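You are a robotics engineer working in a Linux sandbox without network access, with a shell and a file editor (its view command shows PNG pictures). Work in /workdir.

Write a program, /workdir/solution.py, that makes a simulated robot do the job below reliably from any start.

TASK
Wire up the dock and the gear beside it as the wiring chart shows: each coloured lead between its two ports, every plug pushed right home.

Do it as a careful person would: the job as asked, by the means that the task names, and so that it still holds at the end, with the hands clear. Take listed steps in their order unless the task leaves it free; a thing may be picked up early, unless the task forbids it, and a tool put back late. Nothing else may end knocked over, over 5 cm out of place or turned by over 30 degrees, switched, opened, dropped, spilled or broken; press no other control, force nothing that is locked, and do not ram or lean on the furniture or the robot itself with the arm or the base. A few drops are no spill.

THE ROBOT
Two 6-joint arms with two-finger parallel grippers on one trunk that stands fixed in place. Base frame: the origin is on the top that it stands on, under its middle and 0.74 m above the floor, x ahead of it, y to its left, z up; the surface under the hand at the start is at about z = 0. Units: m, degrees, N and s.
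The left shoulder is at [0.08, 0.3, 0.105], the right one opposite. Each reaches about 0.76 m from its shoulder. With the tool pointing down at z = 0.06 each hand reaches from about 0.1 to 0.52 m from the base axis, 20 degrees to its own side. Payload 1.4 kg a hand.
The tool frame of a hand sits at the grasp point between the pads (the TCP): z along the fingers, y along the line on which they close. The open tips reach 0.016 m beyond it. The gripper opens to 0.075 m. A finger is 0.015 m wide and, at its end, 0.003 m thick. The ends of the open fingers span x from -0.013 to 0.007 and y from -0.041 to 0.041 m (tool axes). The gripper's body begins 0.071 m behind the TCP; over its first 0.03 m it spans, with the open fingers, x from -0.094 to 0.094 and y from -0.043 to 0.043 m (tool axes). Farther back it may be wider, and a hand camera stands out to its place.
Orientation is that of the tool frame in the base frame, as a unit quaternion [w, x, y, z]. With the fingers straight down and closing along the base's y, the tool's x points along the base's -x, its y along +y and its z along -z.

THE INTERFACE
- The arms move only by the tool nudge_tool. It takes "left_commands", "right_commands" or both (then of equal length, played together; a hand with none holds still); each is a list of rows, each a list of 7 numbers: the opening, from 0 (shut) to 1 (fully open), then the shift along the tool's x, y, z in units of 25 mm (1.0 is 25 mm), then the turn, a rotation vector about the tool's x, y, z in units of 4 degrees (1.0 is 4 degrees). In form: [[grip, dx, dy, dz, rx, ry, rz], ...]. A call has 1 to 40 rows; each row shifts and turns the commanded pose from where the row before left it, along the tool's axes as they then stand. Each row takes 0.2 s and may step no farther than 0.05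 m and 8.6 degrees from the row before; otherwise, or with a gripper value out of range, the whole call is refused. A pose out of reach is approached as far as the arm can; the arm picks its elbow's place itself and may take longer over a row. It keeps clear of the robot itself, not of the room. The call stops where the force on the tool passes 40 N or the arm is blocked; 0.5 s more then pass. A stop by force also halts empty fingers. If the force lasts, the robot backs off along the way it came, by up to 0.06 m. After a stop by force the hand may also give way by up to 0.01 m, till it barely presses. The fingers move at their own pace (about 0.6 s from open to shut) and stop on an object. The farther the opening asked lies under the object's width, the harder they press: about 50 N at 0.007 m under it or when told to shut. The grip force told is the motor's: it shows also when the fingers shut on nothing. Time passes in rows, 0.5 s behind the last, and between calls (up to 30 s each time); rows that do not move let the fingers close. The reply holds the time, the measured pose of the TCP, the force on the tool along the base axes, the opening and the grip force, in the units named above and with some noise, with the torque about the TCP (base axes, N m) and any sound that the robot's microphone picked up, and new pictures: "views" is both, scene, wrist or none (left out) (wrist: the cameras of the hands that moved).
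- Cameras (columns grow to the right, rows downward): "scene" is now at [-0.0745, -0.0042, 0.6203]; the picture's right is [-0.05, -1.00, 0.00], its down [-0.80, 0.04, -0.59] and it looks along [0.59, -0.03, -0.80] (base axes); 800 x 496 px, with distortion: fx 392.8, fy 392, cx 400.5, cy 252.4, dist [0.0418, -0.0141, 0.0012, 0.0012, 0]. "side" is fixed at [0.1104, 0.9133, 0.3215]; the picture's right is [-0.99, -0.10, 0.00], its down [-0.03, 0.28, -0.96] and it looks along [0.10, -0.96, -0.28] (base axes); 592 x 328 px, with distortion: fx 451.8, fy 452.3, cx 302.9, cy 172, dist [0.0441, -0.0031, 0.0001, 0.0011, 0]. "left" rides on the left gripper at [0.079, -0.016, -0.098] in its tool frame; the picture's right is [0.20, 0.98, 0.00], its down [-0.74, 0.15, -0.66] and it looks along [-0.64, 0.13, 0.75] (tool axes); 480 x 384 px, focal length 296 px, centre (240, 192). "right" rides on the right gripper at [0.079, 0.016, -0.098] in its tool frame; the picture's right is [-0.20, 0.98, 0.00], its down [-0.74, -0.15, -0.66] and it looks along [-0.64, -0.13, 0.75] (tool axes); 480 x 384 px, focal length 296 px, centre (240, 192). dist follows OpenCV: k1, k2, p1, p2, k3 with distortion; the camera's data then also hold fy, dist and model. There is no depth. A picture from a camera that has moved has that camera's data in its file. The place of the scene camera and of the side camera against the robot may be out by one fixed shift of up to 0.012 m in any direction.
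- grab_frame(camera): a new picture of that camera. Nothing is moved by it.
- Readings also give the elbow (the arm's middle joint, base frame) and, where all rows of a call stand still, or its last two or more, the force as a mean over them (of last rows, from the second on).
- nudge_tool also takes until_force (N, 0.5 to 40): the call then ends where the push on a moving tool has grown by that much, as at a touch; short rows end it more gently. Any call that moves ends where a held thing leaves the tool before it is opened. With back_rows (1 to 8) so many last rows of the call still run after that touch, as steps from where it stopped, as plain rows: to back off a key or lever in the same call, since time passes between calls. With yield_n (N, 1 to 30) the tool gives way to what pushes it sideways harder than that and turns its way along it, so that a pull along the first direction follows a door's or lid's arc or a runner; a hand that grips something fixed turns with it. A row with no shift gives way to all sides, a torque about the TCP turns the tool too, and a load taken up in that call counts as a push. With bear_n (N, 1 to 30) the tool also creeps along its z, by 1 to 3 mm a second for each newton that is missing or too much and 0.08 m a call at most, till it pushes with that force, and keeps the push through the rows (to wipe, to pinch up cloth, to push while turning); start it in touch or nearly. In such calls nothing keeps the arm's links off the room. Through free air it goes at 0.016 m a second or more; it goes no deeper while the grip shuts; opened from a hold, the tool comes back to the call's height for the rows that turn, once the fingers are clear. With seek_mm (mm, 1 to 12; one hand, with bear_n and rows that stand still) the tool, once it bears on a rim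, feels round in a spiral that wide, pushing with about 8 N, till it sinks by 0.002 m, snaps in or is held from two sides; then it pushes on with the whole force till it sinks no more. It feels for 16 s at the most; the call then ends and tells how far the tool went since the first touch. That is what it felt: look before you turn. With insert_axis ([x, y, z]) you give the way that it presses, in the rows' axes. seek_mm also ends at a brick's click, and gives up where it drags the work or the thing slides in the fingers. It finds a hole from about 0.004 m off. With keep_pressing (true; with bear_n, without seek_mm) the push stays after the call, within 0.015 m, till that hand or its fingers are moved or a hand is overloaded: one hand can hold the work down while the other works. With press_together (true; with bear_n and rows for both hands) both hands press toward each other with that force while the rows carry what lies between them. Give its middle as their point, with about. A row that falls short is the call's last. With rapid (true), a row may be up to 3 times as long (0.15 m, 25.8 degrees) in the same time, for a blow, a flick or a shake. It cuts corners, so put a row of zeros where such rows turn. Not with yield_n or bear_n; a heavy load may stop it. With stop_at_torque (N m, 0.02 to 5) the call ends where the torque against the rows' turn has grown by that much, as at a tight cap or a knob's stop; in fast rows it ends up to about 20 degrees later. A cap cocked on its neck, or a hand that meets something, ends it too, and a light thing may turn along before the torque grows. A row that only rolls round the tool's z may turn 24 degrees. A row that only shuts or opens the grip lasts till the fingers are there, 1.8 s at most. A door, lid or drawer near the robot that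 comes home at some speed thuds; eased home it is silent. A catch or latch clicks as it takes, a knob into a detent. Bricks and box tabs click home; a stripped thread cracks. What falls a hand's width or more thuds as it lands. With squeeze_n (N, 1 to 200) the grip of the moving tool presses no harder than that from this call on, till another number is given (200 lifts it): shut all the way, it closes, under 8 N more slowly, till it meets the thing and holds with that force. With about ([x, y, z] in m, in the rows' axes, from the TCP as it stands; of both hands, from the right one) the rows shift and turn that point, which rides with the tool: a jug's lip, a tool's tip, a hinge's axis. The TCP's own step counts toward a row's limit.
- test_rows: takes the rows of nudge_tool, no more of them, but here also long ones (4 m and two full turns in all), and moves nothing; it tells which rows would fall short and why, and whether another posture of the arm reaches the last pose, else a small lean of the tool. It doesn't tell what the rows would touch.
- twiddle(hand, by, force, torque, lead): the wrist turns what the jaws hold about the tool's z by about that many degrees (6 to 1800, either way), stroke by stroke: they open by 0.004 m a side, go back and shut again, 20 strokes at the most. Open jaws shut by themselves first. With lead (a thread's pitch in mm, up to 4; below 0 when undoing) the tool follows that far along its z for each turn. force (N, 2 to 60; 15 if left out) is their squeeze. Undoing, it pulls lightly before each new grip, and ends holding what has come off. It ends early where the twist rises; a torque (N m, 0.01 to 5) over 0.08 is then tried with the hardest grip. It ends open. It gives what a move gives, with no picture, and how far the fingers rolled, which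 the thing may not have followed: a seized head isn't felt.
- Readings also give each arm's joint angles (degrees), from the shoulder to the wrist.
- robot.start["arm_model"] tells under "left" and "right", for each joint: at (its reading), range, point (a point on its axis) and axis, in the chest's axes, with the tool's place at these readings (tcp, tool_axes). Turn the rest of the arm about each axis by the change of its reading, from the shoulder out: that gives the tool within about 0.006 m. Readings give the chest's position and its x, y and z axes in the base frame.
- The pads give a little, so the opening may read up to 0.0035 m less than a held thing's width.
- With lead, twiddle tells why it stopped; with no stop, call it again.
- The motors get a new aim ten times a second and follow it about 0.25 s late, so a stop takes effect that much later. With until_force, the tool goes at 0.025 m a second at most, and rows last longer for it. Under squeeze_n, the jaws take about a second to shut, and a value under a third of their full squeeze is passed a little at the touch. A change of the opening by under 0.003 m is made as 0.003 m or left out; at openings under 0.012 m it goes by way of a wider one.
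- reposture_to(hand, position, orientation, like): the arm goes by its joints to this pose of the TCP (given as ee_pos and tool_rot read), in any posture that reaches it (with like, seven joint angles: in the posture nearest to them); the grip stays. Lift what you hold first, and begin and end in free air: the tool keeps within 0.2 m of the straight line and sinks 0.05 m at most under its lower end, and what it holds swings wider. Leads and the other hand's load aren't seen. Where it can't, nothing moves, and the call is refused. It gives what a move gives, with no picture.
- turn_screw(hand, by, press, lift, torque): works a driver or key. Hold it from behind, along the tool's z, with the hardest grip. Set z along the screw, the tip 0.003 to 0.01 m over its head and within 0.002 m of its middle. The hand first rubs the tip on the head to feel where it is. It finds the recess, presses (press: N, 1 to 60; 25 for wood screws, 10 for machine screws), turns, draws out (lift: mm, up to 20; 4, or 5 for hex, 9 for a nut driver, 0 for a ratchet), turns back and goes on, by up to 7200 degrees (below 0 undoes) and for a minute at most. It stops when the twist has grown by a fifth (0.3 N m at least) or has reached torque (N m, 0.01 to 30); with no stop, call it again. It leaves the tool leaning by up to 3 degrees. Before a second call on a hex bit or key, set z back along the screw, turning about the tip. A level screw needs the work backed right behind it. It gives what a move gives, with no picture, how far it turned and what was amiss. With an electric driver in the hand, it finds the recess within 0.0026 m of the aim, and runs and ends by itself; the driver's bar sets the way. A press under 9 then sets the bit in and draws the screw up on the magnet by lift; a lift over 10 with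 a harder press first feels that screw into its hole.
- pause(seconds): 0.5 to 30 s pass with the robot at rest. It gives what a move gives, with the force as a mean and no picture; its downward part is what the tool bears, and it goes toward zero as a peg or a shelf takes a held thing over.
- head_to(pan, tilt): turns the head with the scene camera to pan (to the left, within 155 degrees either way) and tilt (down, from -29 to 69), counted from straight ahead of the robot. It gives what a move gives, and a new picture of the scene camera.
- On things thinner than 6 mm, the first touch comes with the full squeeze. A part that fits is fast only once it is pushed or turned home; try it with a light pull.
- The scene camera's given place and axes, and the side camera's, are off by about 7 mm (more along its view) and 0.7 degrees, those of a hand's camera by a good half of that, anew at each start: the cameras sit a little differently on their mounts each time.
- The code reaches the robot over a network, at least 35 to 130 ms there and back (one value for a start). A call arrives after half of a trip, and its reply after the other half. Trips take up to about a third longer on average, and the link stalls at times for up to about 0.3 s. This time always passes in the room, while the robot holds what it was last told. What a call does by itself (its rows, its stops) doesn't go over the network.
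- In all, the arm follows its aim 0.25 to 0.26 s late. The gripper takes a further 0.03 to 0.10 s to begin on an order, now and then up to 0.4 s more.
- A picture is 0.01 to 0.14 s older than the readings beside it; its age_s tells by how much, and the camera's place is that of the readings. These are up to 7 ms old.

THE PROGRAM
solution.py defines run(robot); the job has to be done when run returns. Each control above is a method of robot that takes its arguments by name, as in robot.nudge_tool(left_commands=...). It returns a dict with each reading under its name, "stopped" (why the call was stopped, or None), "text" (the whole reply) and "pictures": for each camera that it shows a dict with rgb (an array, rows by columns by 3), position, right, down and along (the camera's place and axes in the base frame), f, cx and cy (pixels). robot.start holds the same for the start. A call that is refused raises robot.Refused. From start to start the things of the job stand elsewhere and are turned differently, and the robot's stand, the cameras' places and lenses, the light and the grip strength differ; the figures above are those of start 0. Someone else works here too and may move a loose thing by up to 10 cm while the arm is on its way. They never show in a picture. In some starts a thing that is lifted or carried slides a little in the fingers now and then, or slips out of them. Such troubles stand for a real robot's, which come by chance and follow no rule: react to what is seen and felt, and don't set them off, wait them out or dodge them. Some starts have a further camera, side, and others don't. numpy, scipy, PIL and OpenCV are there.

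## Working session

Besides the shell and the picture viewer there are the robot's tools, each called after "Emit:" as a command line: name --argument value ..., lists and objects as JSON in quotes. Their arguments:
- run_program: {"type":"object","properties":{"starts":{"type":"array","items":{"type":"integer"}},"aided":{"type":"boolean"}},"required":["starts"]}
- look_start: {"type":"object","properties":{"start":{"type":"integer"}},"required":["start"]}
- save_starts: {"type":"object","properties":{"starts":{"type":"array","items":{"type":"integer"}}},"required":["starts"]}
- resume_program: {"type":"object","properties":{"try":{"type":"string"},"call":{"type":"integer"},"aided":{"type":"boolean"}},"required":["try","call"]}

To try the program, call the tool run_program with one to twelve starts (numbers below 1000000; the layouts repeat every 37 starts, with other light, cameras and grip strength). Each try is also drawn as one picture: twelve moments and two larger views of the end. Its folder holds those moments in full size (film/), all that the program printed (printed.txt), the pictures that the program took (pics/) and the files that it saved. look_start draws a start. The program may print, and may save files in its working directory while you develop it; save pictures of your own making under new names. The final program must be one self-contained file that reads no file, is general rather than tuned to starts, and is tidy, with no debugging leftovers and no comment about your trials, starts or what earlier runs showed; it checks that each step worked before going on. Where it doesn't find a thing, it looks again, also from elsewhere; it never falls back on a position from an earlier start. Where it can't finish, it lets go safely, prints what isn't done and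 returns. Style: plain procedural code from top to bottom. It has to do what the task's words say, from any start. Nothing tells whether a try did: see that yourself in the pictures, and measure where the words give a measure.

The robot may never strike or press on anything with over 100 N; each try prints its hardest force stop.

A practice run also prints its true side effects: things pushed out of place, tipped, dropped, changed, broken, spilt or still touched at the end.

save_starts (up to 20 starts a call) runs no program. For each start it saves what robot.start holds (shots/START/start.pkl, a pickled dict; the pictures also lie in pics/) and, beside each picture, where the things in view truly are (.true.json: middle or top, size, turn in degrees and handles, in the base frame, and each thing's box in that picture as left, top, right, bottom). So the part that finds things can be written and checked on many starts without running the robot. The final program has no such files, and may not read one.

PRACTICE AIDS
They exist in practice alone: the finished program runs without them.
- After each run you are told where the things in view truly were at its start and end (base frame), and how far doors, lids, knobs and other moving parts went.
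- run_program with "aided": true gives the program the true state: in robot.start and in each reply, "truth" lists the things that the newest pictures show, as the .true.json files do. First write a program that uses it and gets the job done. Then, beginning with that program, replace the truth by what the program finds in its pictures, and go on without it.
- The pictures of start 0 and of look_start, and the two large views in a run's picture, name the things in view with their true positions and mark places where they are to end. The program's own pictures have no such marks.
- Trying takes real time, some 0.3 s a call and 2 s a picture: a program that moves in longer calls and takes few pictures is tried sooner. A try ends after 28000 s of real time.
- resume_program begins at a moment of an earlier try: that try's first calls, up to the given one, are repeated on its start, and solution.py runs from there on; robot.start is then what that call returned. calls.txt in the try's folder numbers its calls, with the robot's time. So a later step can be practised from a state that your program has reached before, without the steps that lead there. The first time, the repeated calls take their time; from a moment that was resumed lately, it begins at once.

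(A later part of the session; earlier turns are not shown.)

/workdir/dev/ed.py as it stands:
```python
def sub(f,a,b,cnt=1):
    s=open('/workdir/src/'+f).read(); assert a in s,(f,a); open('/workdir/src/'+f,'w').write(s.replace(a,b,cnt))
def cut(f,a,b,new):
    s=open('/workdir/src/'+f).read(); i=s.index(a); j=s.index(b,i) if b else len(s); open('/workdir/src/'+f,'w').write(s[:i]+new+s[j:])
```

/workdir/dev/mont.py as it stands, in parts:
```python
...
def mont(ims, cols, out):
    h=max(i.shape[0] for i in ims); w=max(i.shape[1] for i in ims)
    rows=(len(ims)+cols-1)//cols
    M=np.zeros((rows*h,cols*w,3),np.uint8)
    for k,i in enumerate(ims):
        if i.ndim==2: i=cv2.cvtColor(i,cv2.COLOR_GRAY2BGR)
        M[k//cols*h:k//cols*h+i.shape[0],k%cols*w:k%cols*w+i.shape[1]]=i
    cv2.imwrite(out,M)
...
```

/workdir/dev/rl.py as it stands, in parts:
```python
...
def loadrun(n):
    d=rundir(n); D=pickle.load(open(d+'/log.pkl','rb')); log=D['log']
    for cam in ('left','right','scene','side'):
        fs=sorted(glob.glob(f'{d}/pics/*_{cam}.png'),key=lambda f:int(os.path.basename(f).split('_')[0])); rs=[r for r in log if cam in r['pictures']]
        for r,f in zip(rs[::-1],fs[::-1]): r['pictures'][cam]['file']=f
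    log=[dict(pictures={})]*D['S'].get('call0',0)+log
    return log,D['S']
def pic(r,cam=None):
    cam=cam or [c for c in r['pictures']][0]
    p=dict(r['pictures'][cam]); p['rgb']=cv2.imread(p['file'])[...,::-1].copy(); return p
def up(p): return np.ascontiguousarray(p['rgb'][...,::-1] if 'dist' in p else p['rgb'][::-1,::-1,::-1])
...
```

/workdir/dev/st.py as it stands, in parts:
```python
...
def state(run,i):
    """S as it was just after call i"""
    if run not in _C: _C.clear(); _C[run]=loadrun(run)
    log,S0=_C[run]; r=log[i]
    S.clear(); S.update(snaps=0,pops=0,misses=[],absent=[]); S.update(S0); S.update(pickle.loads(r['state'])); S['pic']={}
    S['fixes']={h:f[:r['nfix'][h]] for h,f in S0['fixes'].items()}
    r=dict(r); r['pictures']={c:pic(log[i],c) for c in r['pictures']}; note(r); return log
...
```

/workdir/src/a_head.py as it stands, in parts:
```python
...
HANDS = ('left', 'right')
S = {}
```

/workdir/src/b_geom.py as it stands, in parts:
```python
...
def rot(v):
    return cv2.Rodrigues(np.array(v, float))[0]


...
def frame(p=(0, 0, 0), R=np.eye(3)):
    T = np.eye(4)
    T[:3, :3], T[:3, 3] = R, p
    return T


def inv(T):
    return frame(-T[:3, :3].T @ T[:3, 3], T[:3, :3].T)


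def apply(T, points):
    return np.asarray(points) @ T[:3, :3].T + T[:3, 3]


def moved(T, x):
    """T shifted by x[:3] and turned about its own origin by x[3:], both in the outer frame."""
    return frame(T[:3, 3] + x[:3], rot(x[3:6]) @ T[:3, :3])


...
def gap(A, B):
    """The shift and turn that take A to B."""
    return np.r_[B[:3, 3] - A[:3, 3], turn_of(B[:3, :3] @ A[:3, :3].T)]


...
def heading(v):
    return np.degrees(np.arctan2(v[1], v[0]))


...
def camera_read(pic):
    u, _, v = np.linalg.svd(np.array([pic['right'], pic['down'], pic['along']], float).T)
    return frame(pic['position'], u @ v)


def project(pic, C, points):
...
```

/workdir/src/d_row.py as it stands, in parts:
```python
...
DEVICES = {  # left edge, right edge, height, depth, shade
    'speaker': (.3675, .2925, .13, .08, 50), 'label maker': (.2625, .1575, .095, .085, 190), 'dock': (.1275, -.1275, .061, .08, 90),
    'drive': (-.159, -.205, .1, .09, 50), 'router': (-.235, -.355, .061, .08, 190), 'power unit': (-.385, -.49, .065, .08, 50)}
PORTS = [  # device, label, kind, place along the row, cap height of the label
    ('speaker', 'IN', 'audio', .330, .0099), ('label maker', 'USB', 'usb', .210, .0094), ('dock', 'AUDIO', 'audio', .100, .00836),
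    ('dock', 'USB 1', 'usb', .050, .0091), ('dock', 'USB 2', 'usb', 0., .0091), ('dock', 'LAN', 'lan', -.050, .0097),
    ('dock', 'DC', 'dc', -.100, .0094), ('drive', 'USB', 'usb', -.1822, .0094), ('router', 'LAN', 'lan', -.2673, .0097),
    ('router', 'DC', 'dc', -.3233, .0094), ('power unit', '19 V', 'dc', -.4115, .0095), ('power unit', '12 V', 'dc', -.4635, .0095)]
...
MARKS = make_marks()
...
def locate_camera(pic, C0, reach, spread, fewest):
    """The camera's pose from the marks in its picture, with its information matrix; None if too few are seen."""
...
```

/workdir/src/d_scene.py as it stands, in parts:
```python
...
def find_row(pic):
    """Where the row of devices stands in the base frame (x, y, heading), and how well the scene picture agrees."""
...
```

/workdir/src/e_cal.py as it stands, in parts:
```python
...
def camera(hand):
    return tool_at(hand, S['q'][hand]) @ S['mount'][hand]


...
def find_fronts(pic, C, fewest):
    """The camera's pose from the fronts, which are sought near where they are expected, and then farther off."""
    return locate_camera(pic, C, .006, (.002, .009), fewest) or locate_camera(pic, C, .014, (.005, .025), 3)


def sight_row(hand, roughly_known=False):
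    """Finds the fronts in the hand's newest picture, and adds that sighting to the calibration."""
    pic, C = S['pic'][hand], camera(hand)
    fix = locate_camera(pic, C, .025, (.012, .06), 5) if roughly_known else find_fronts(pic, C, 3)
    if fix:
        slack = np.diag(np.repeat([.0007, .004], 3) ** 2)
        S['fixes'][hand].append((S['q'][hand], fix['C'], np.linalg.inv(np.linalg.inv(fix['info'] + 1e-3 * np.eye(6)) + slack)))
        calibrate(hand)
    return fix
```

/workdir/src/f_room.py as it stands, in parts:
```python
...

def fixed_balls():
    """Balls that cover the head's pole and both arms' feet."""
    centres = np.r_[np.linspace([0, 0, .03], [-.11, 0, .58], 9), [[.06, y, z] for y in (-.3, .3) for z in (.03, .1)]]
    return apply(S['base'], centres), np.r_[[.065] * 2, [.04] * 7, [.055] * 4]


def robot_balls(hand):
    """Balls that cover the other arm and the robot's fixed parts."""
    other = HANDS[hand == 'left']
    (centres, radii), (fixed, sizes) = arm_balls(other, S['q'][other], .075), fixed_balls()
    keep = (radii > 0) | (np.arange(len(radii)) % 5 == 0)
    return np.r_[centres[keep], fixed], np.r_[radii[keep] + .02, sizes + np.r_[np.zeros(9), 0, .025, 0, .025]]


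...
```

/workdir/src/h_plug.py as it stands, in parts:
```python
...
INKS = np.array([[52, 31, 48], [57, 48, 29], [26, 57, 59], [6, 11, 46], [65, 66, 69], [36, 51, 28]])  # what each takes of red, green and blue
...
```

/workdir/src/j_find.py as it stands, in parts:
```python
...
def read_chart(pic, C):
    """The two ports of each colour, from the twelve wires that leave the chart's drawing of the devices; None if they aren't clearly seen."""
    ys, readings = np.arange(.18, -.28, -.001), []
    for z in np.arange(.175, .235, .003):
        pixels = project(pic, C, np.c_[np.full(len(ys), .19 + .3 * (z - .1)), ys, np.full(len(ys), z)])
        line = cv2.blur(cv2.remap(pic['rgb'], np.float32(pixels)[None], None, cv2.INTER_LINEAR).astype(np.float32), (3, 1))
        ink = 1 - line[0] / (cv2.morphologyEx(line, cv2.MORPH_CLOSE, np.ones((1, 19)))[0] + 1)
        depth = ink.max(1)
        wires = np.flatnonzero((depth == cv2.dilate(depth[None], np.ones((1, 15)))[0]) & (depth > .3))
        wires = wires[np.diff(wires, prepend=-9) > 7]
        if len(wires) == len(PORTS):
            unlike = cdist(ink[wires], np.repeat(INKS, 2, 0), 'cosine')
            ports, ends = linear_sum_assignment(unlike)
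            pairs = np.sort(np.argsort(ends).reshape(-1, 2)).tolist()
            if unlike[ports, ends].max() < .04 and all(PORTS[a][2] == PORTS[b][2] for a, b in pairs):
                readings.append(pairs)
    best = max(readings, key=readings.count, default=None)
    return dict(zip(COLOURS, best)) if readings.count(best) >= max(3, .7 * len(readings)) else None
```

View /workdir/v/a.png

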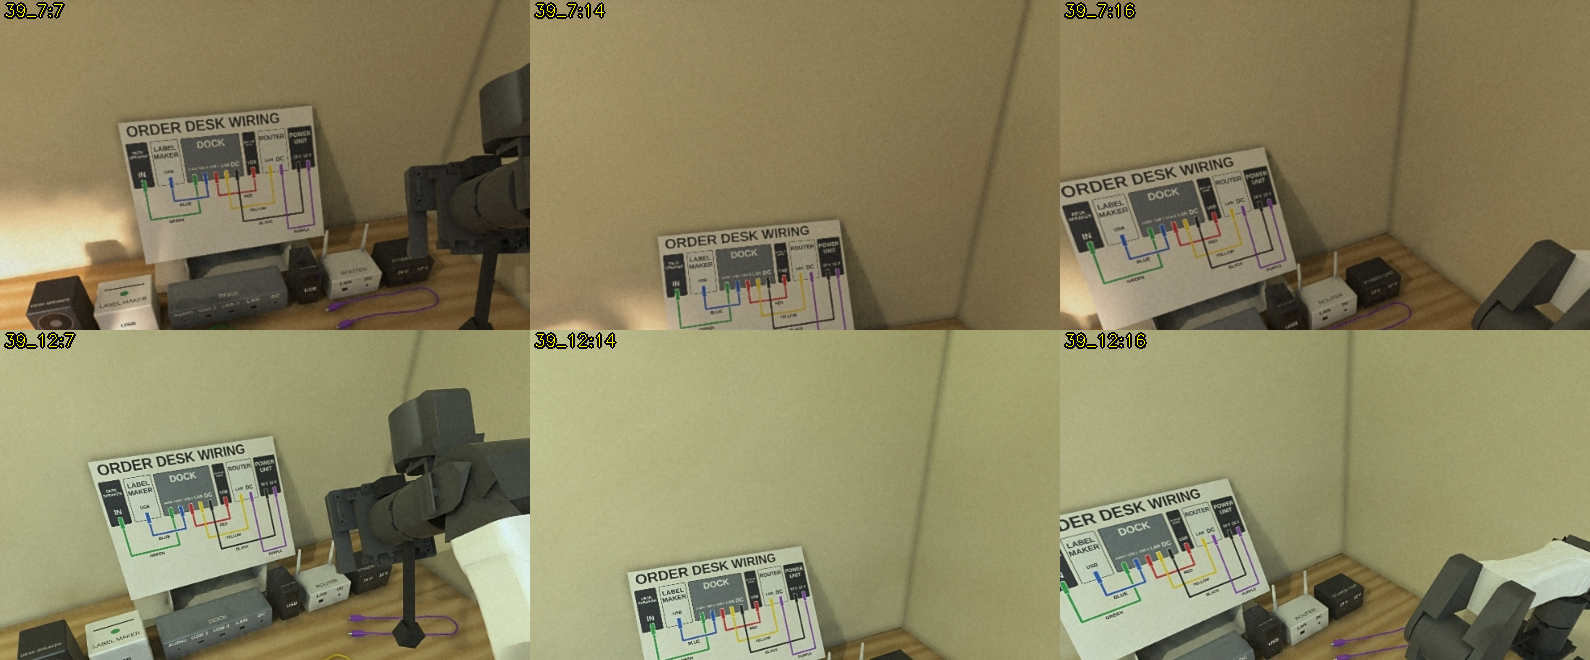

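```bash
cd /workdir; rm -f v/a.png; ls dev; cat > dev/ch.py <<'E'
exec(open('/workdir/dev/st.py').read())
ims=[]
for a in sys.argv[1:]:
    run,i=a.split(':'); state(run,int(i)); p=S['pic']['scene']; C=S['base']@camera_read(p)
    ys=np.arange(.26,-.36,-.001); zs=np.arange(.3,.1,-.001)
    pts=np.array([[.19+.3*(z-.1),y,z] for z in zs for y in ys]); px=np.float32(project(p,C,pts).reshape(len(zs),len(ys),2))
    im=cv2.remap(p['rgb'],px,None,cv2.INTER_LINEAR)[...,::-1].copy(); cv2.rectangle(im,(80,65),(540,125),(0,0,255),1)
    ims.append(lab(im,a)); print(a,read_chart(p,C))
mont(ims,2,'/workdir/v/a.png')
E
python3 dev/ch.py 39_7:7 39_7:14 39_12:7 39_12:14 39_9:7 39_30:7 39_35:7 39_26:7
```

```text
ba.pkl
ba.py
base.py
bh.py
bk.py
bk2.py
body.py
cal1.py
cal2.py
cal3.pkl
cal3.py
cal4.py
cal5.py
cal6.pkl
cal6.py
cal7.py
chart2.py
cl.py
cl2.py
det1.py
det2.py
ed.py
exp.py
fing.pkl
fing.py
fing2.py
fl.py
geo.py
gp.py
heads.py
ins.py
jl.py
kin.py
lay.py
mont.py
ov1.py
ov2.py
ov3.py
park.py
pf1.py
pf2.py
plan1.py
plot.py
pu.py
reach.py
rl.py
rowloc.py
rows.pkl
rr.py
sc1.py
sc2.py
sc3.py
sc4.py
seat.py
st.py
stiff.py
stiff2.py
tq.py
two.py
wm.py
39_7:7 None
39_7:14 None
39_12:7 None
39_12:14 None
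39_9:7 None
39_30:7 None
39_35:7 {'green': [0, 2], 'blue': [1, 3], 'red': [4, 7], 'yellow': [5, 8], 'black': [6, 10], 'purple': [9, 11]}
39_26:7 {'green': [0, 2], 'blue': [1, 3], 'red': [4, 7], 'yellow': [5, 8], 'black': [6, 10], 'purple': [9, 11]}
```

View /workdir/v/a.png

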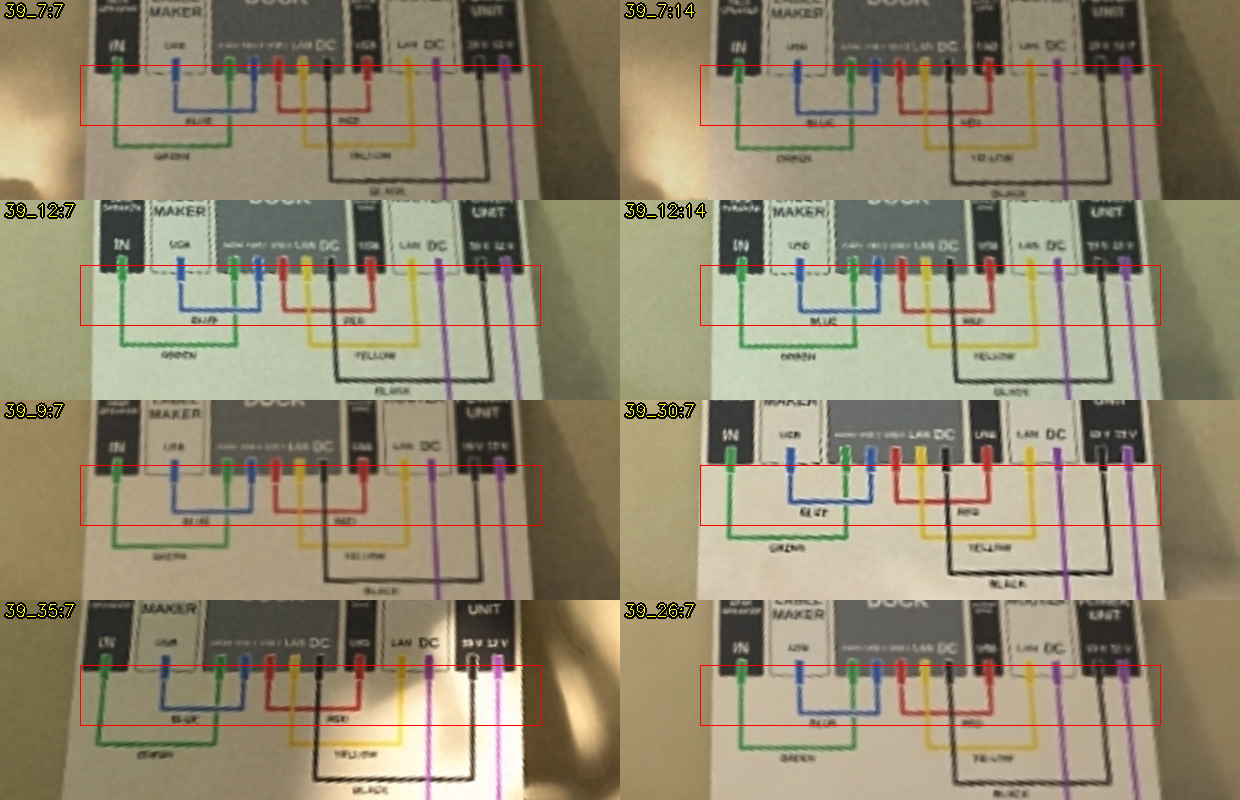

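```bash
cd /workdir; cat > dev/ch2.py <<'E'
exec(open('/workdir/dev/st.py').read())
for a in sys.argv[1:]:
    run,i=a.split(':'); state(run,int(i)); pic=S['pic']['scene']; C=S['base']@camera_read(pic); ys=np.arange(.18,-.28,-.001)
    for z in (.215,.205):
        pixels = project(pic, C, np.c_[np.full(len(ys), .19 + .3 * (z - .1)), ys, np.full(len(ys), z)])
        line = cv2.blur(cv2.remap(pic['rgb'], np.float32(pixels)[None], None, cv2.INTER_LINEAR).astype(np.float32), (3, 1))
        ink = 1 - line[0] / (cv2.morphologyEx(line, cv2.MORPH_CLOSE, np.ones((1, 19)))[0] + 1)
        depth = ink.max(1)
        wires = np.flatnonzero((depth == cv2.dilate(depth[None], np.ones((1, 15)))[0]) & (depth > .15))
        print(a,z,wires,(depth[wires]*100).astype(int)); u=cdist(ink[wires],INKS,'cosine'); print('    ',u.argmin(1),(u.min(1)*100).round(1))
E
python3 dev/ch2.py 39_7:7 39_12:7 39_9:7 39_30:7
```

```text
39_7:7 0.215 [  0  36  95 149 173 174 198 223 247 288 329 357 358 400 426 454] [33 43 44 45 47 47 39 43 55 38 39 40 40 56 40 41]
     [2 0 1 0 1 1 2 3 4 2 3 5 5 4 5 4] [2.  0.  0.  0.  0.  0.  0.  0.  0.  0.  0.  0.1 0.2 0.  0.2 0.7]
39_7:7 0.205 [  3  36  95 149 173 199 223 248 288 330 358 401 427 456] [34 40 45 47 49 47 39 53 45 37 41 52 43 54]
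     [2 0 1 0 1 2 3 4 2 3 5 4 5 4] [2.  0.  0.  0.1 0.1 0.  0.  0.  0.  0.  0.4 0.  0.1 0.5]Traceback (most recent call last):
  File "/workdir/dev/ch2.py", line 3, in <module>
    run,i=a.split(':'); state(run,int(i)); pic=S['pic']['scene']; C=S['base']@camera_read(pic); ys=np.arange(.18,-.28,-.001)
                        ~~~~~^^^^^^^^^^^^
  File "<string>", line 13, in state
TypeError: 'dict' object is not callable
```

```bash
cd /workdir; python3 - <<'E'
exec(open('/workdir/dev/ed.py').read())
sub('j_find.py',"np.arange(.18, -.28, -.001), []","np.arange(.21, -.31, -.001), []")
sub('j_find.py',"(depth > .3))","(depth > .22))")
cut('j_find.py',"        wires = wires[np.diff(wires, prepend=-9) > 7]","            ports, ends = ","""        wires = wires[(np.diff(wires, prepend=3) > 7) & (wires < len(ys) - 10)]
        for first in range(len(wires) - len(PORTS) + 1):
            unlike = cdist(ink[wires[first:first + len(PORTS)]], np.repeat(INKS, 2, 0), 'cosine')
""")
E
python3 - <<'E'
exec(open('/workdir/dev/st.py').read())
for d in sorted(glob.glob('/workdir/runs/039_*')+glob.glob('/workdir/runs/028_*')):
    run=str(int(d.split('/')[-1][:3]))+'_'+d.split('start')[1]; log,_=loadrun(run); out=''
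    for i in [i for i,r in enumerate(log) if 'scene' in r['pictures'] and 0<i<17]:
        state(run,i); p=S['pic']['scene']; r=read_chart(p,S['base']@camera_read(p)); out+=f' {i}:'+('-' if r is None else 'ok' if list(r.values())==[[0,2],[1,3],[4,7],[5,8],[6,10],[9,11]] else str(r))
    print(run,out)
log,_=loadrun('39_35'); print([(i,list(r['pictures'])) for i,r in enumerate(log) if r['pictures']], [r['nfix'] for r in log[-1:]])
state('39_35',46); print(S['arm']['right']['points'][0], S['arm']['left']['points'][0])
E
```

```text
28_0  7:ok 8:ok
28_23  7:ok 8:ok 9:ok 10:ok
28_27  7:ok 8:ok 9:ok 10:ok
28_4  7:ok 8:ok
28_5  7:ok 8:ok
28_8  7:ok 8:ok
39_12  7:ok 8:ok 9:ok 14:ok 15:ok 16:ok
39_21  7:ok 8:-
39_26  7:ok 8:ok
39_30  7:ok 8:ok 9:ok 14:ok 15:ok 16:ok
39_34  7:ok 8:-
39_35  7:ok 8:ok
39_7  7:ok 8:ok 9:ok 14:ok 15:ok 16:ok
39_9  7:ok 8:ok 9:ok 14:ok
[(0, ['scene', 'right', 'left', 'side']), (7, ['scene']), (8, ['scene']), (9, ['left']), (10, ['left']), (11, ['left']), (12, ['left']), (13, ['left']), (14, ['left']), (15, ['left']), (16, ['left']), (17, ['left']), (38, ['right']), (39, ['right']), (40, ['right']), (41, ['right']), (42, ['right']), (43, ['right']), (44, ['right']), (45, ['right']), (46, ['right']), (47, ['right'])] [{'left': 9, 'right': 0}]
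[-0.4254 -0.5406  0.0639] [-0.4008  0.0859  0.0623]
```

```bash
cd /workdir; rm -f v/a.png; python3 - <<'E'
exec(open('/workdir/dev/st.py').read())
ims=[]
state('39_35',8); ims.append(cv2.resize(up(S['pic']['scene'])[:,90:710],(480,384)))
for i in (39,40,42,44,46):
    state('39_35',i); p=S['pic']['right']; C=camera('right'); im=up(p)
    for at,_,_ in MARKS: cv2.circle(im,tuple(np.int32(np.array([479,383])-project(p,C,at)[0]).clip(-999,999)),2,(0,255,255),-1)
    ims.append(lab(im,str(i)))
    for reach,sp in ((.025,(.012,.06)),(.04,(.02,.08))):
        f=locate_camera(p,C,reach,sp,5); print(i,reach,f and (len(f['marks']),gap(C,f['C'])*1000))
print(S['cal']['left']*1000)
mont(ims,3,'/workdir/v/a.png')
E
```

```text
39 0.025 None
39 0.04 (16, array([  8.7631,  26.9856,   5.6539,  25.7417, -24.0961,  19.1369]))
40 0.025 None
40 0.04 (9, array([  8.8214,  20.9938,   4.9466,  24.8128, -48.4629,  29.0417]))
42 0.025 None
42 0.04 (11, array([  5.1824,  26.5243,   6.1105,  15.7825, -45.7856,  27.9441]))
44 0.025 None
44 0.04 (10, array([  6.2766,  25.4868,   8.9982,  33.8681, -13.5513,  31.2813]))
46 0.025 None
46 0.04 (11, array([ 8.1878, 29.7235,  6.3258, 25.3624, -9.3912, 21.7241]))
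[ 30.2093  27.2374  -2.9681   1.1936 -18.0276  -9.2718  -4.7067  15.3171   7.7365  34.5527 -20.8047  -0.8747  -2.3837   0.2025  -0.3868  -4.2296   2.437    5.4897
   1.088   -3.7738   8.2733]
```

View /workdir/v/a.png

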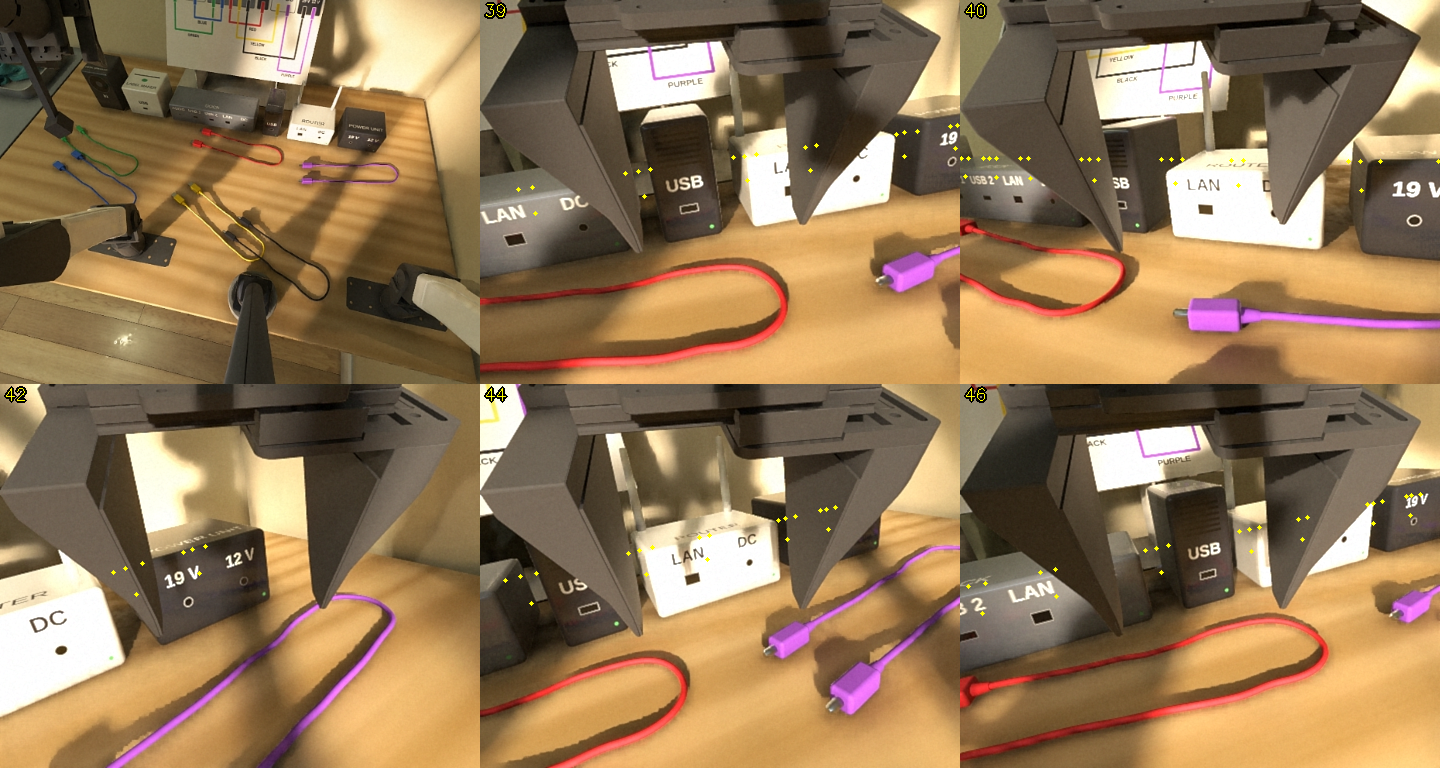

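```bash
cd /workdir; rm -f v/a.png; python3 - <<'E'
exec(open('/workdir/dev/st.py').read())
import re
for d in sorted(glob.glob('/workdir/runs/039_*')+glob.glob('/workdir/runs/028_*')):
    run=str(int(d.split('/')[-1][:3]))+'_'+d.split('start')[1]; log,S0=loadrun(run)
    ds=[]; last=None
    for l in open(d+'/dbg.txt'):
        w=l.split(); v=re.findall(r'\[([-\d\. ]+)\]',l)
        if w[1]=='choose_plug' and v: last=np.array(v[0].split(),float)
        elif w[1]=='look_closely' and v and last is not None: ds.append(np.array(v[0].split(),float)-last); last=None
    B=inv(S0['base'])
    print(run,'row',(B[:2,3]*1000).round(),round(heading(B[:,0]),1),'cal',(S0['cal']['left'][:2]*1000).round(),(S0['cal']['right'][:2]*1000).round(),'wrist-scene',np.median(ds,0)[:2].round() if ds else '')
state('39_35',0); p=S['pic']['scene']; t=time.time(); best,sc=find_row(p); print(best,sc,time.time()-t)
ims=[]
for i in (0,8):
    state('39_35',i); p=S['pic']['scene']; B=inv(frame([best[0], best[1], 0], rot([0, 0, best[2]]))); print(find_row(p))
    im=cv2.resize(up(p),None,fx=2,fy=2,interpolation=cv2.INTER_CUBIC); C=B@camera_read(p)
    for l,r,h,dp,_ in DEVICES.values():
        for poly in ([(0,l,0),(0,r,0),(0,r,h),(0,l,h)],[(0,l,h),(0,r,h),(dp,r,h),(dp,l,h)]): cv2.polylines(im,[np.int32((project(p,C,np.array(poly))+.5)*2)],True,(0,255,255),1)
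    ims.append(im[0:450,300:1500])
mont(ims,1,'/workdir/v/a.png')
E
```

```text
28_0 row [470. 116.] -0.2 cal [9. 1.] [-0.  6.] wrist-scene [4. 0.]
28_23 row [473.  68.] 1.1 cal [10. -9.] [-9. -5.] wrist-scene [4. 1.]
28_27 row [473.   8.] -0.7 cal [-1. -1.] [22. -1.] wrist-scene [6. 2.]
28_4 row [465.  18.] 0.0 cal [6. 6.] [-5.  5.] wrist-scene [-3.  4.]
28_5 row [470.  68.] 0.0 cal [0. 4.] [13.  3.] wrist-scene [2. 4.]
28_8 row [ 494. -196.] 0.9 cal [ 20. -20.] [ 31. -17.] wrist-scene [ 7. -7.]
39_12 row [ 476. -175.] 0.0 cal [0. 0.] [0. 0.] wrist-scene 
39_21 row [ 472. -174.] -0.7 cal [16. 17.] [ 7. 14.] wrist-scene [-2.  5.]
39_26 row [ 456. -170.] -0.7 cal [-8. 20.] [-5. 19.] wrist-scene [1. 6.]
39_30 row [491. -94.] -0.2 cal [24. -7.] [12. -2.] wrist-scene [ 1. -1.]
39_34 row [460.  11.] 0.5 cal [  1. -10.] [-12.  -8.] wrist-scene [ 2. -8.]
39_35 row [492. 235.] -0.7 cal [30. 27.] [0. 0.] wrist-scene 
39_7 row [482. -70.] 0.5 cal [0. 0.] [0. 0.] wrist-scene 
39_9 row [478.  -2.] 0.5 cal [ 13. -21.] [  8. -20.] wrist-scene [ 5. -9.]
[ 0.492   0.2355 -0.012 ] 0.6123948152200103 1.6349267959594727
(array([ 0.492 ,  0.2355, -0.012 ]), np.float64(0.6123948152200103))
(array([ 0.495,  0.237, -0.024]), np.float64(0.7029349366587703))
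```

View /workdir/v/a.png

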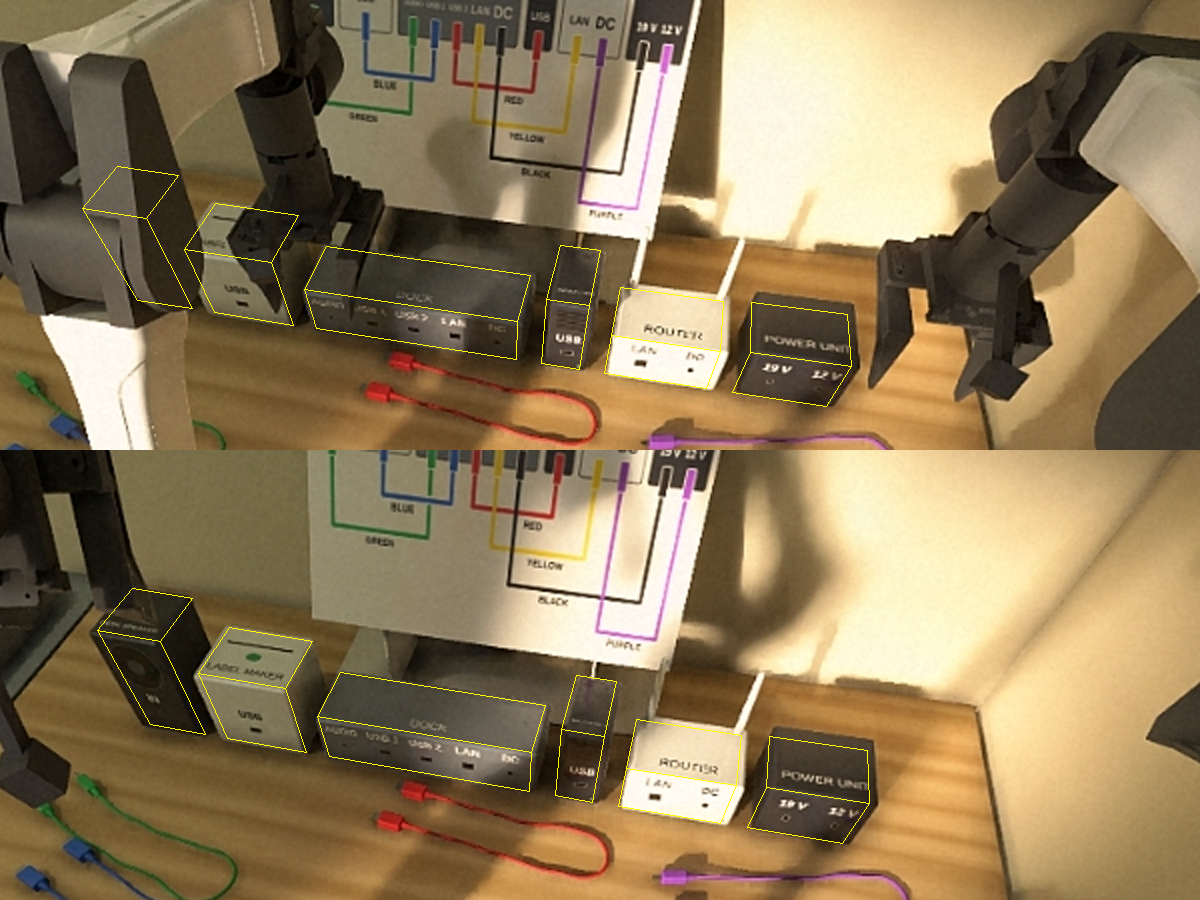

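```bash
cd /workdir; python3 - <<'E'
exec(open('/workdir/dev/ed.py').read())
sub('e_cal.py',"    fix = locate_camera(pic, C, .025, (.012, .06), 5) if roughly_known else find_fronts(pic, C, 3)\n","""    if roughly_known:
        fix = locate_camera(pic, C, .025, (.012, .06), 5) or locate_camera(pic, C, .048, (.02, .08), 7)
    else:
        fix = find_fronts(pic, C, 3)
""")
cut('f_room.py','def fixed_balls(','def robot_balls(','''def fixed_balls():
    """Balls that cover the head's pole and both arms' feet."""
    left, right = (moved(S['base'], S['cal'][hand][:6]) for hand in HANDS)
    pole = apply((left + right) / 2, np.linspace([0, 0, .03], [-.11, 0, .58], 9))
    feet = [apply(base, [.06, y, z]) for base, y in ((left, .3), (right, -.3)) for z in (.03, .1)]
    return np.r_[pole, feet], np.r_[[.065] * 2, [.04] * 7, [.055] * 4]


''')
E
W=400 ./lg 39_9 | grep -o ">>.*" | sed 's/[0-9.]\+/N/g' | sort | uniq -c | sort -rn | head -5; W=400 ./lg 39_9 196 204; cat dev/body.py
```

```text
     70 >> right hand out of reach, approached as far as the arm can: row N (row N: the arm would meet the robot's body; short by N m and N degrees)
196 look_closely right -> black [-285.8 -235 6.5] yaw 88.6 sure 0.99 clutter 0
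197 >> right hand out of reach, approached as far as the arm can: row 7 (row 7: the arm would meet the robot's body; short by 0.002 m and 5.0 degrees)
197 take right 0.0240 -> None off [-14.2 -16.2 54.6] F [-1 -0 -2]
197 carry right 0.0240 -> False
197 take_in_two_grips right 0.0240 -> None [-277.9 -260.3 6.5] yaw -54.0 off [-6.6 -27.4 53.9]
200 look_closely right -> black [-284.2 -235.6 6.5] yaw 86.8 sure 0.95 clutter 0
201 >> right hand out of reach, approached as far as the arm can: row 7 (row 7: the arm would meet the robot's body; short by 0.005 m and 8.0 degrees)
201 take right 0.0150 -> None off [-19.7 21.2 65.5] F [2 0 1]
203 drag_cord right 0 -> [-284.2 -235.6 6.5] yaw 86.8
204 look_closely right -> black [-284.3 -235.6 6.5] yaw 86.6 sure 0.95 clutter 0
exec(open('/workdir/dev/st.py').read())
import re
seen=set()
for d in sorted(glob.glob('/workdir/runs/02[5-9]_*')+glob.glob('/workdir/runs/0[3-9]*')):
    run=d.split('/')[-1]; run=str(int(run[:3]))+'_'+run.split('start')[1]
    for l in open(d+'/dbg.txt'):
        if 'out of reach' in l:
            i=int(l.split()[0]); h=l.split('>> ')[1].split()[0]; state(run,i)
            q=S['q'][h]; key=(run,*np.round(np.degrees(q)/8))
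            if key in seen: continue
            seen.add(key); T=tool(h); sh=S['arm'][h]['points'][0]
            c,r=arm_balls(h,q,opening(h),False); b,s=fixed_balls(); D=cdist(c[:-6],b)-r[:-6,None]-s; k=np.unravel_index(D.argmin(),D.shape)
            print(run,i,h[0],np.degrees(q).round().astype(int),'tcp-sh',((T[:3,3]-sh)*1000).round().astype(int),'cam',(((T@S['mount'][h])[:3,3]-sh)*1000).round().astype(int),'clear %.3f fixed %.3f'%(clearance(h,q,opening(h),-.1),D.min()),int(k[0])-len(c),int(k[1]), re.findall(r': the ([^;]*);',l)[0][-12:])
```

```bash
cd /workdir && ls && wc -l src/*.py && cat dev/body.py
```

```text
an
dev
lg
mk
mkfinal
old
pics
runs
shots
solution.py
src
start0
v
    9 src/a_head.py
   82 src/b_geom.py
   62 src/c_arm.py
  129 src/d_row.py
   31 src/d_scene.py
   67 src/e_cal.py
   91 src/f_room.py
   43 src/g_finger.py
  106 src/h_plug.py
  118 src/i_move.py
  170 src/j_find.py
  124 src/k_ready.py
   83 src/l_plan.py
  175 src/m_take.py
  253 src/n_insert.py
  183 src/o_run.py
   14 src/p_main.py
   10 src/t1.py
    5 src/t2.py
   12 src/t3.py
   14 src/t4.py
    6 src/t5.py
   36 src/x_dbg.py
   41 src/y_trace.py
 1864 total
exec(open('/workdir/dev/st.py').read())
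import re
seen=set()
for d in sorted(glob.glob('/workdir/runs/02[5-9]_*')+glob.glob('/workdir/runs/0[3-9]*')):
    run=d.split('/')[-1]; run=str(int(run[:3]))+'_'+run.split('start')[1]
    for l in open(d+'/dbg.txt'):
        if 'out of reach' in l:
            i=int(l.split()[0]); h=l.split('>> ')[1].split()[0]; state(run,i)
            q=S['q'][h]; key=(run,*np.round(np.degrees(q)/8))
            if key in seen: continue
            seen.add(key); T=tool(h); sh=S['arm'][h]['points'][0]
            c,r=arm_balls(h,q,opening(h),False); b,s=fixed_balls(); D=cdist(c[:-6],b)-r[:-6,None]-s; k=np.unravel_index(D.argmin(),D.shape)
            print(run,i,h[0],np.degrees(q).round().astype(int),'tcp-sh',((T[:3,3]-sh)*1000).round().astype(int),'cam',(((T@S['mount'][h])[:3,3]-sh)*1000).round().astype(int),'clear %.3f fixed %.3f'%(clearance(h,q,opening(h),-.1),D.min()),int(k[0])-len(c),int(k[1]), re.findall(r': the ([^;]*);',l)[0][-12:])
```

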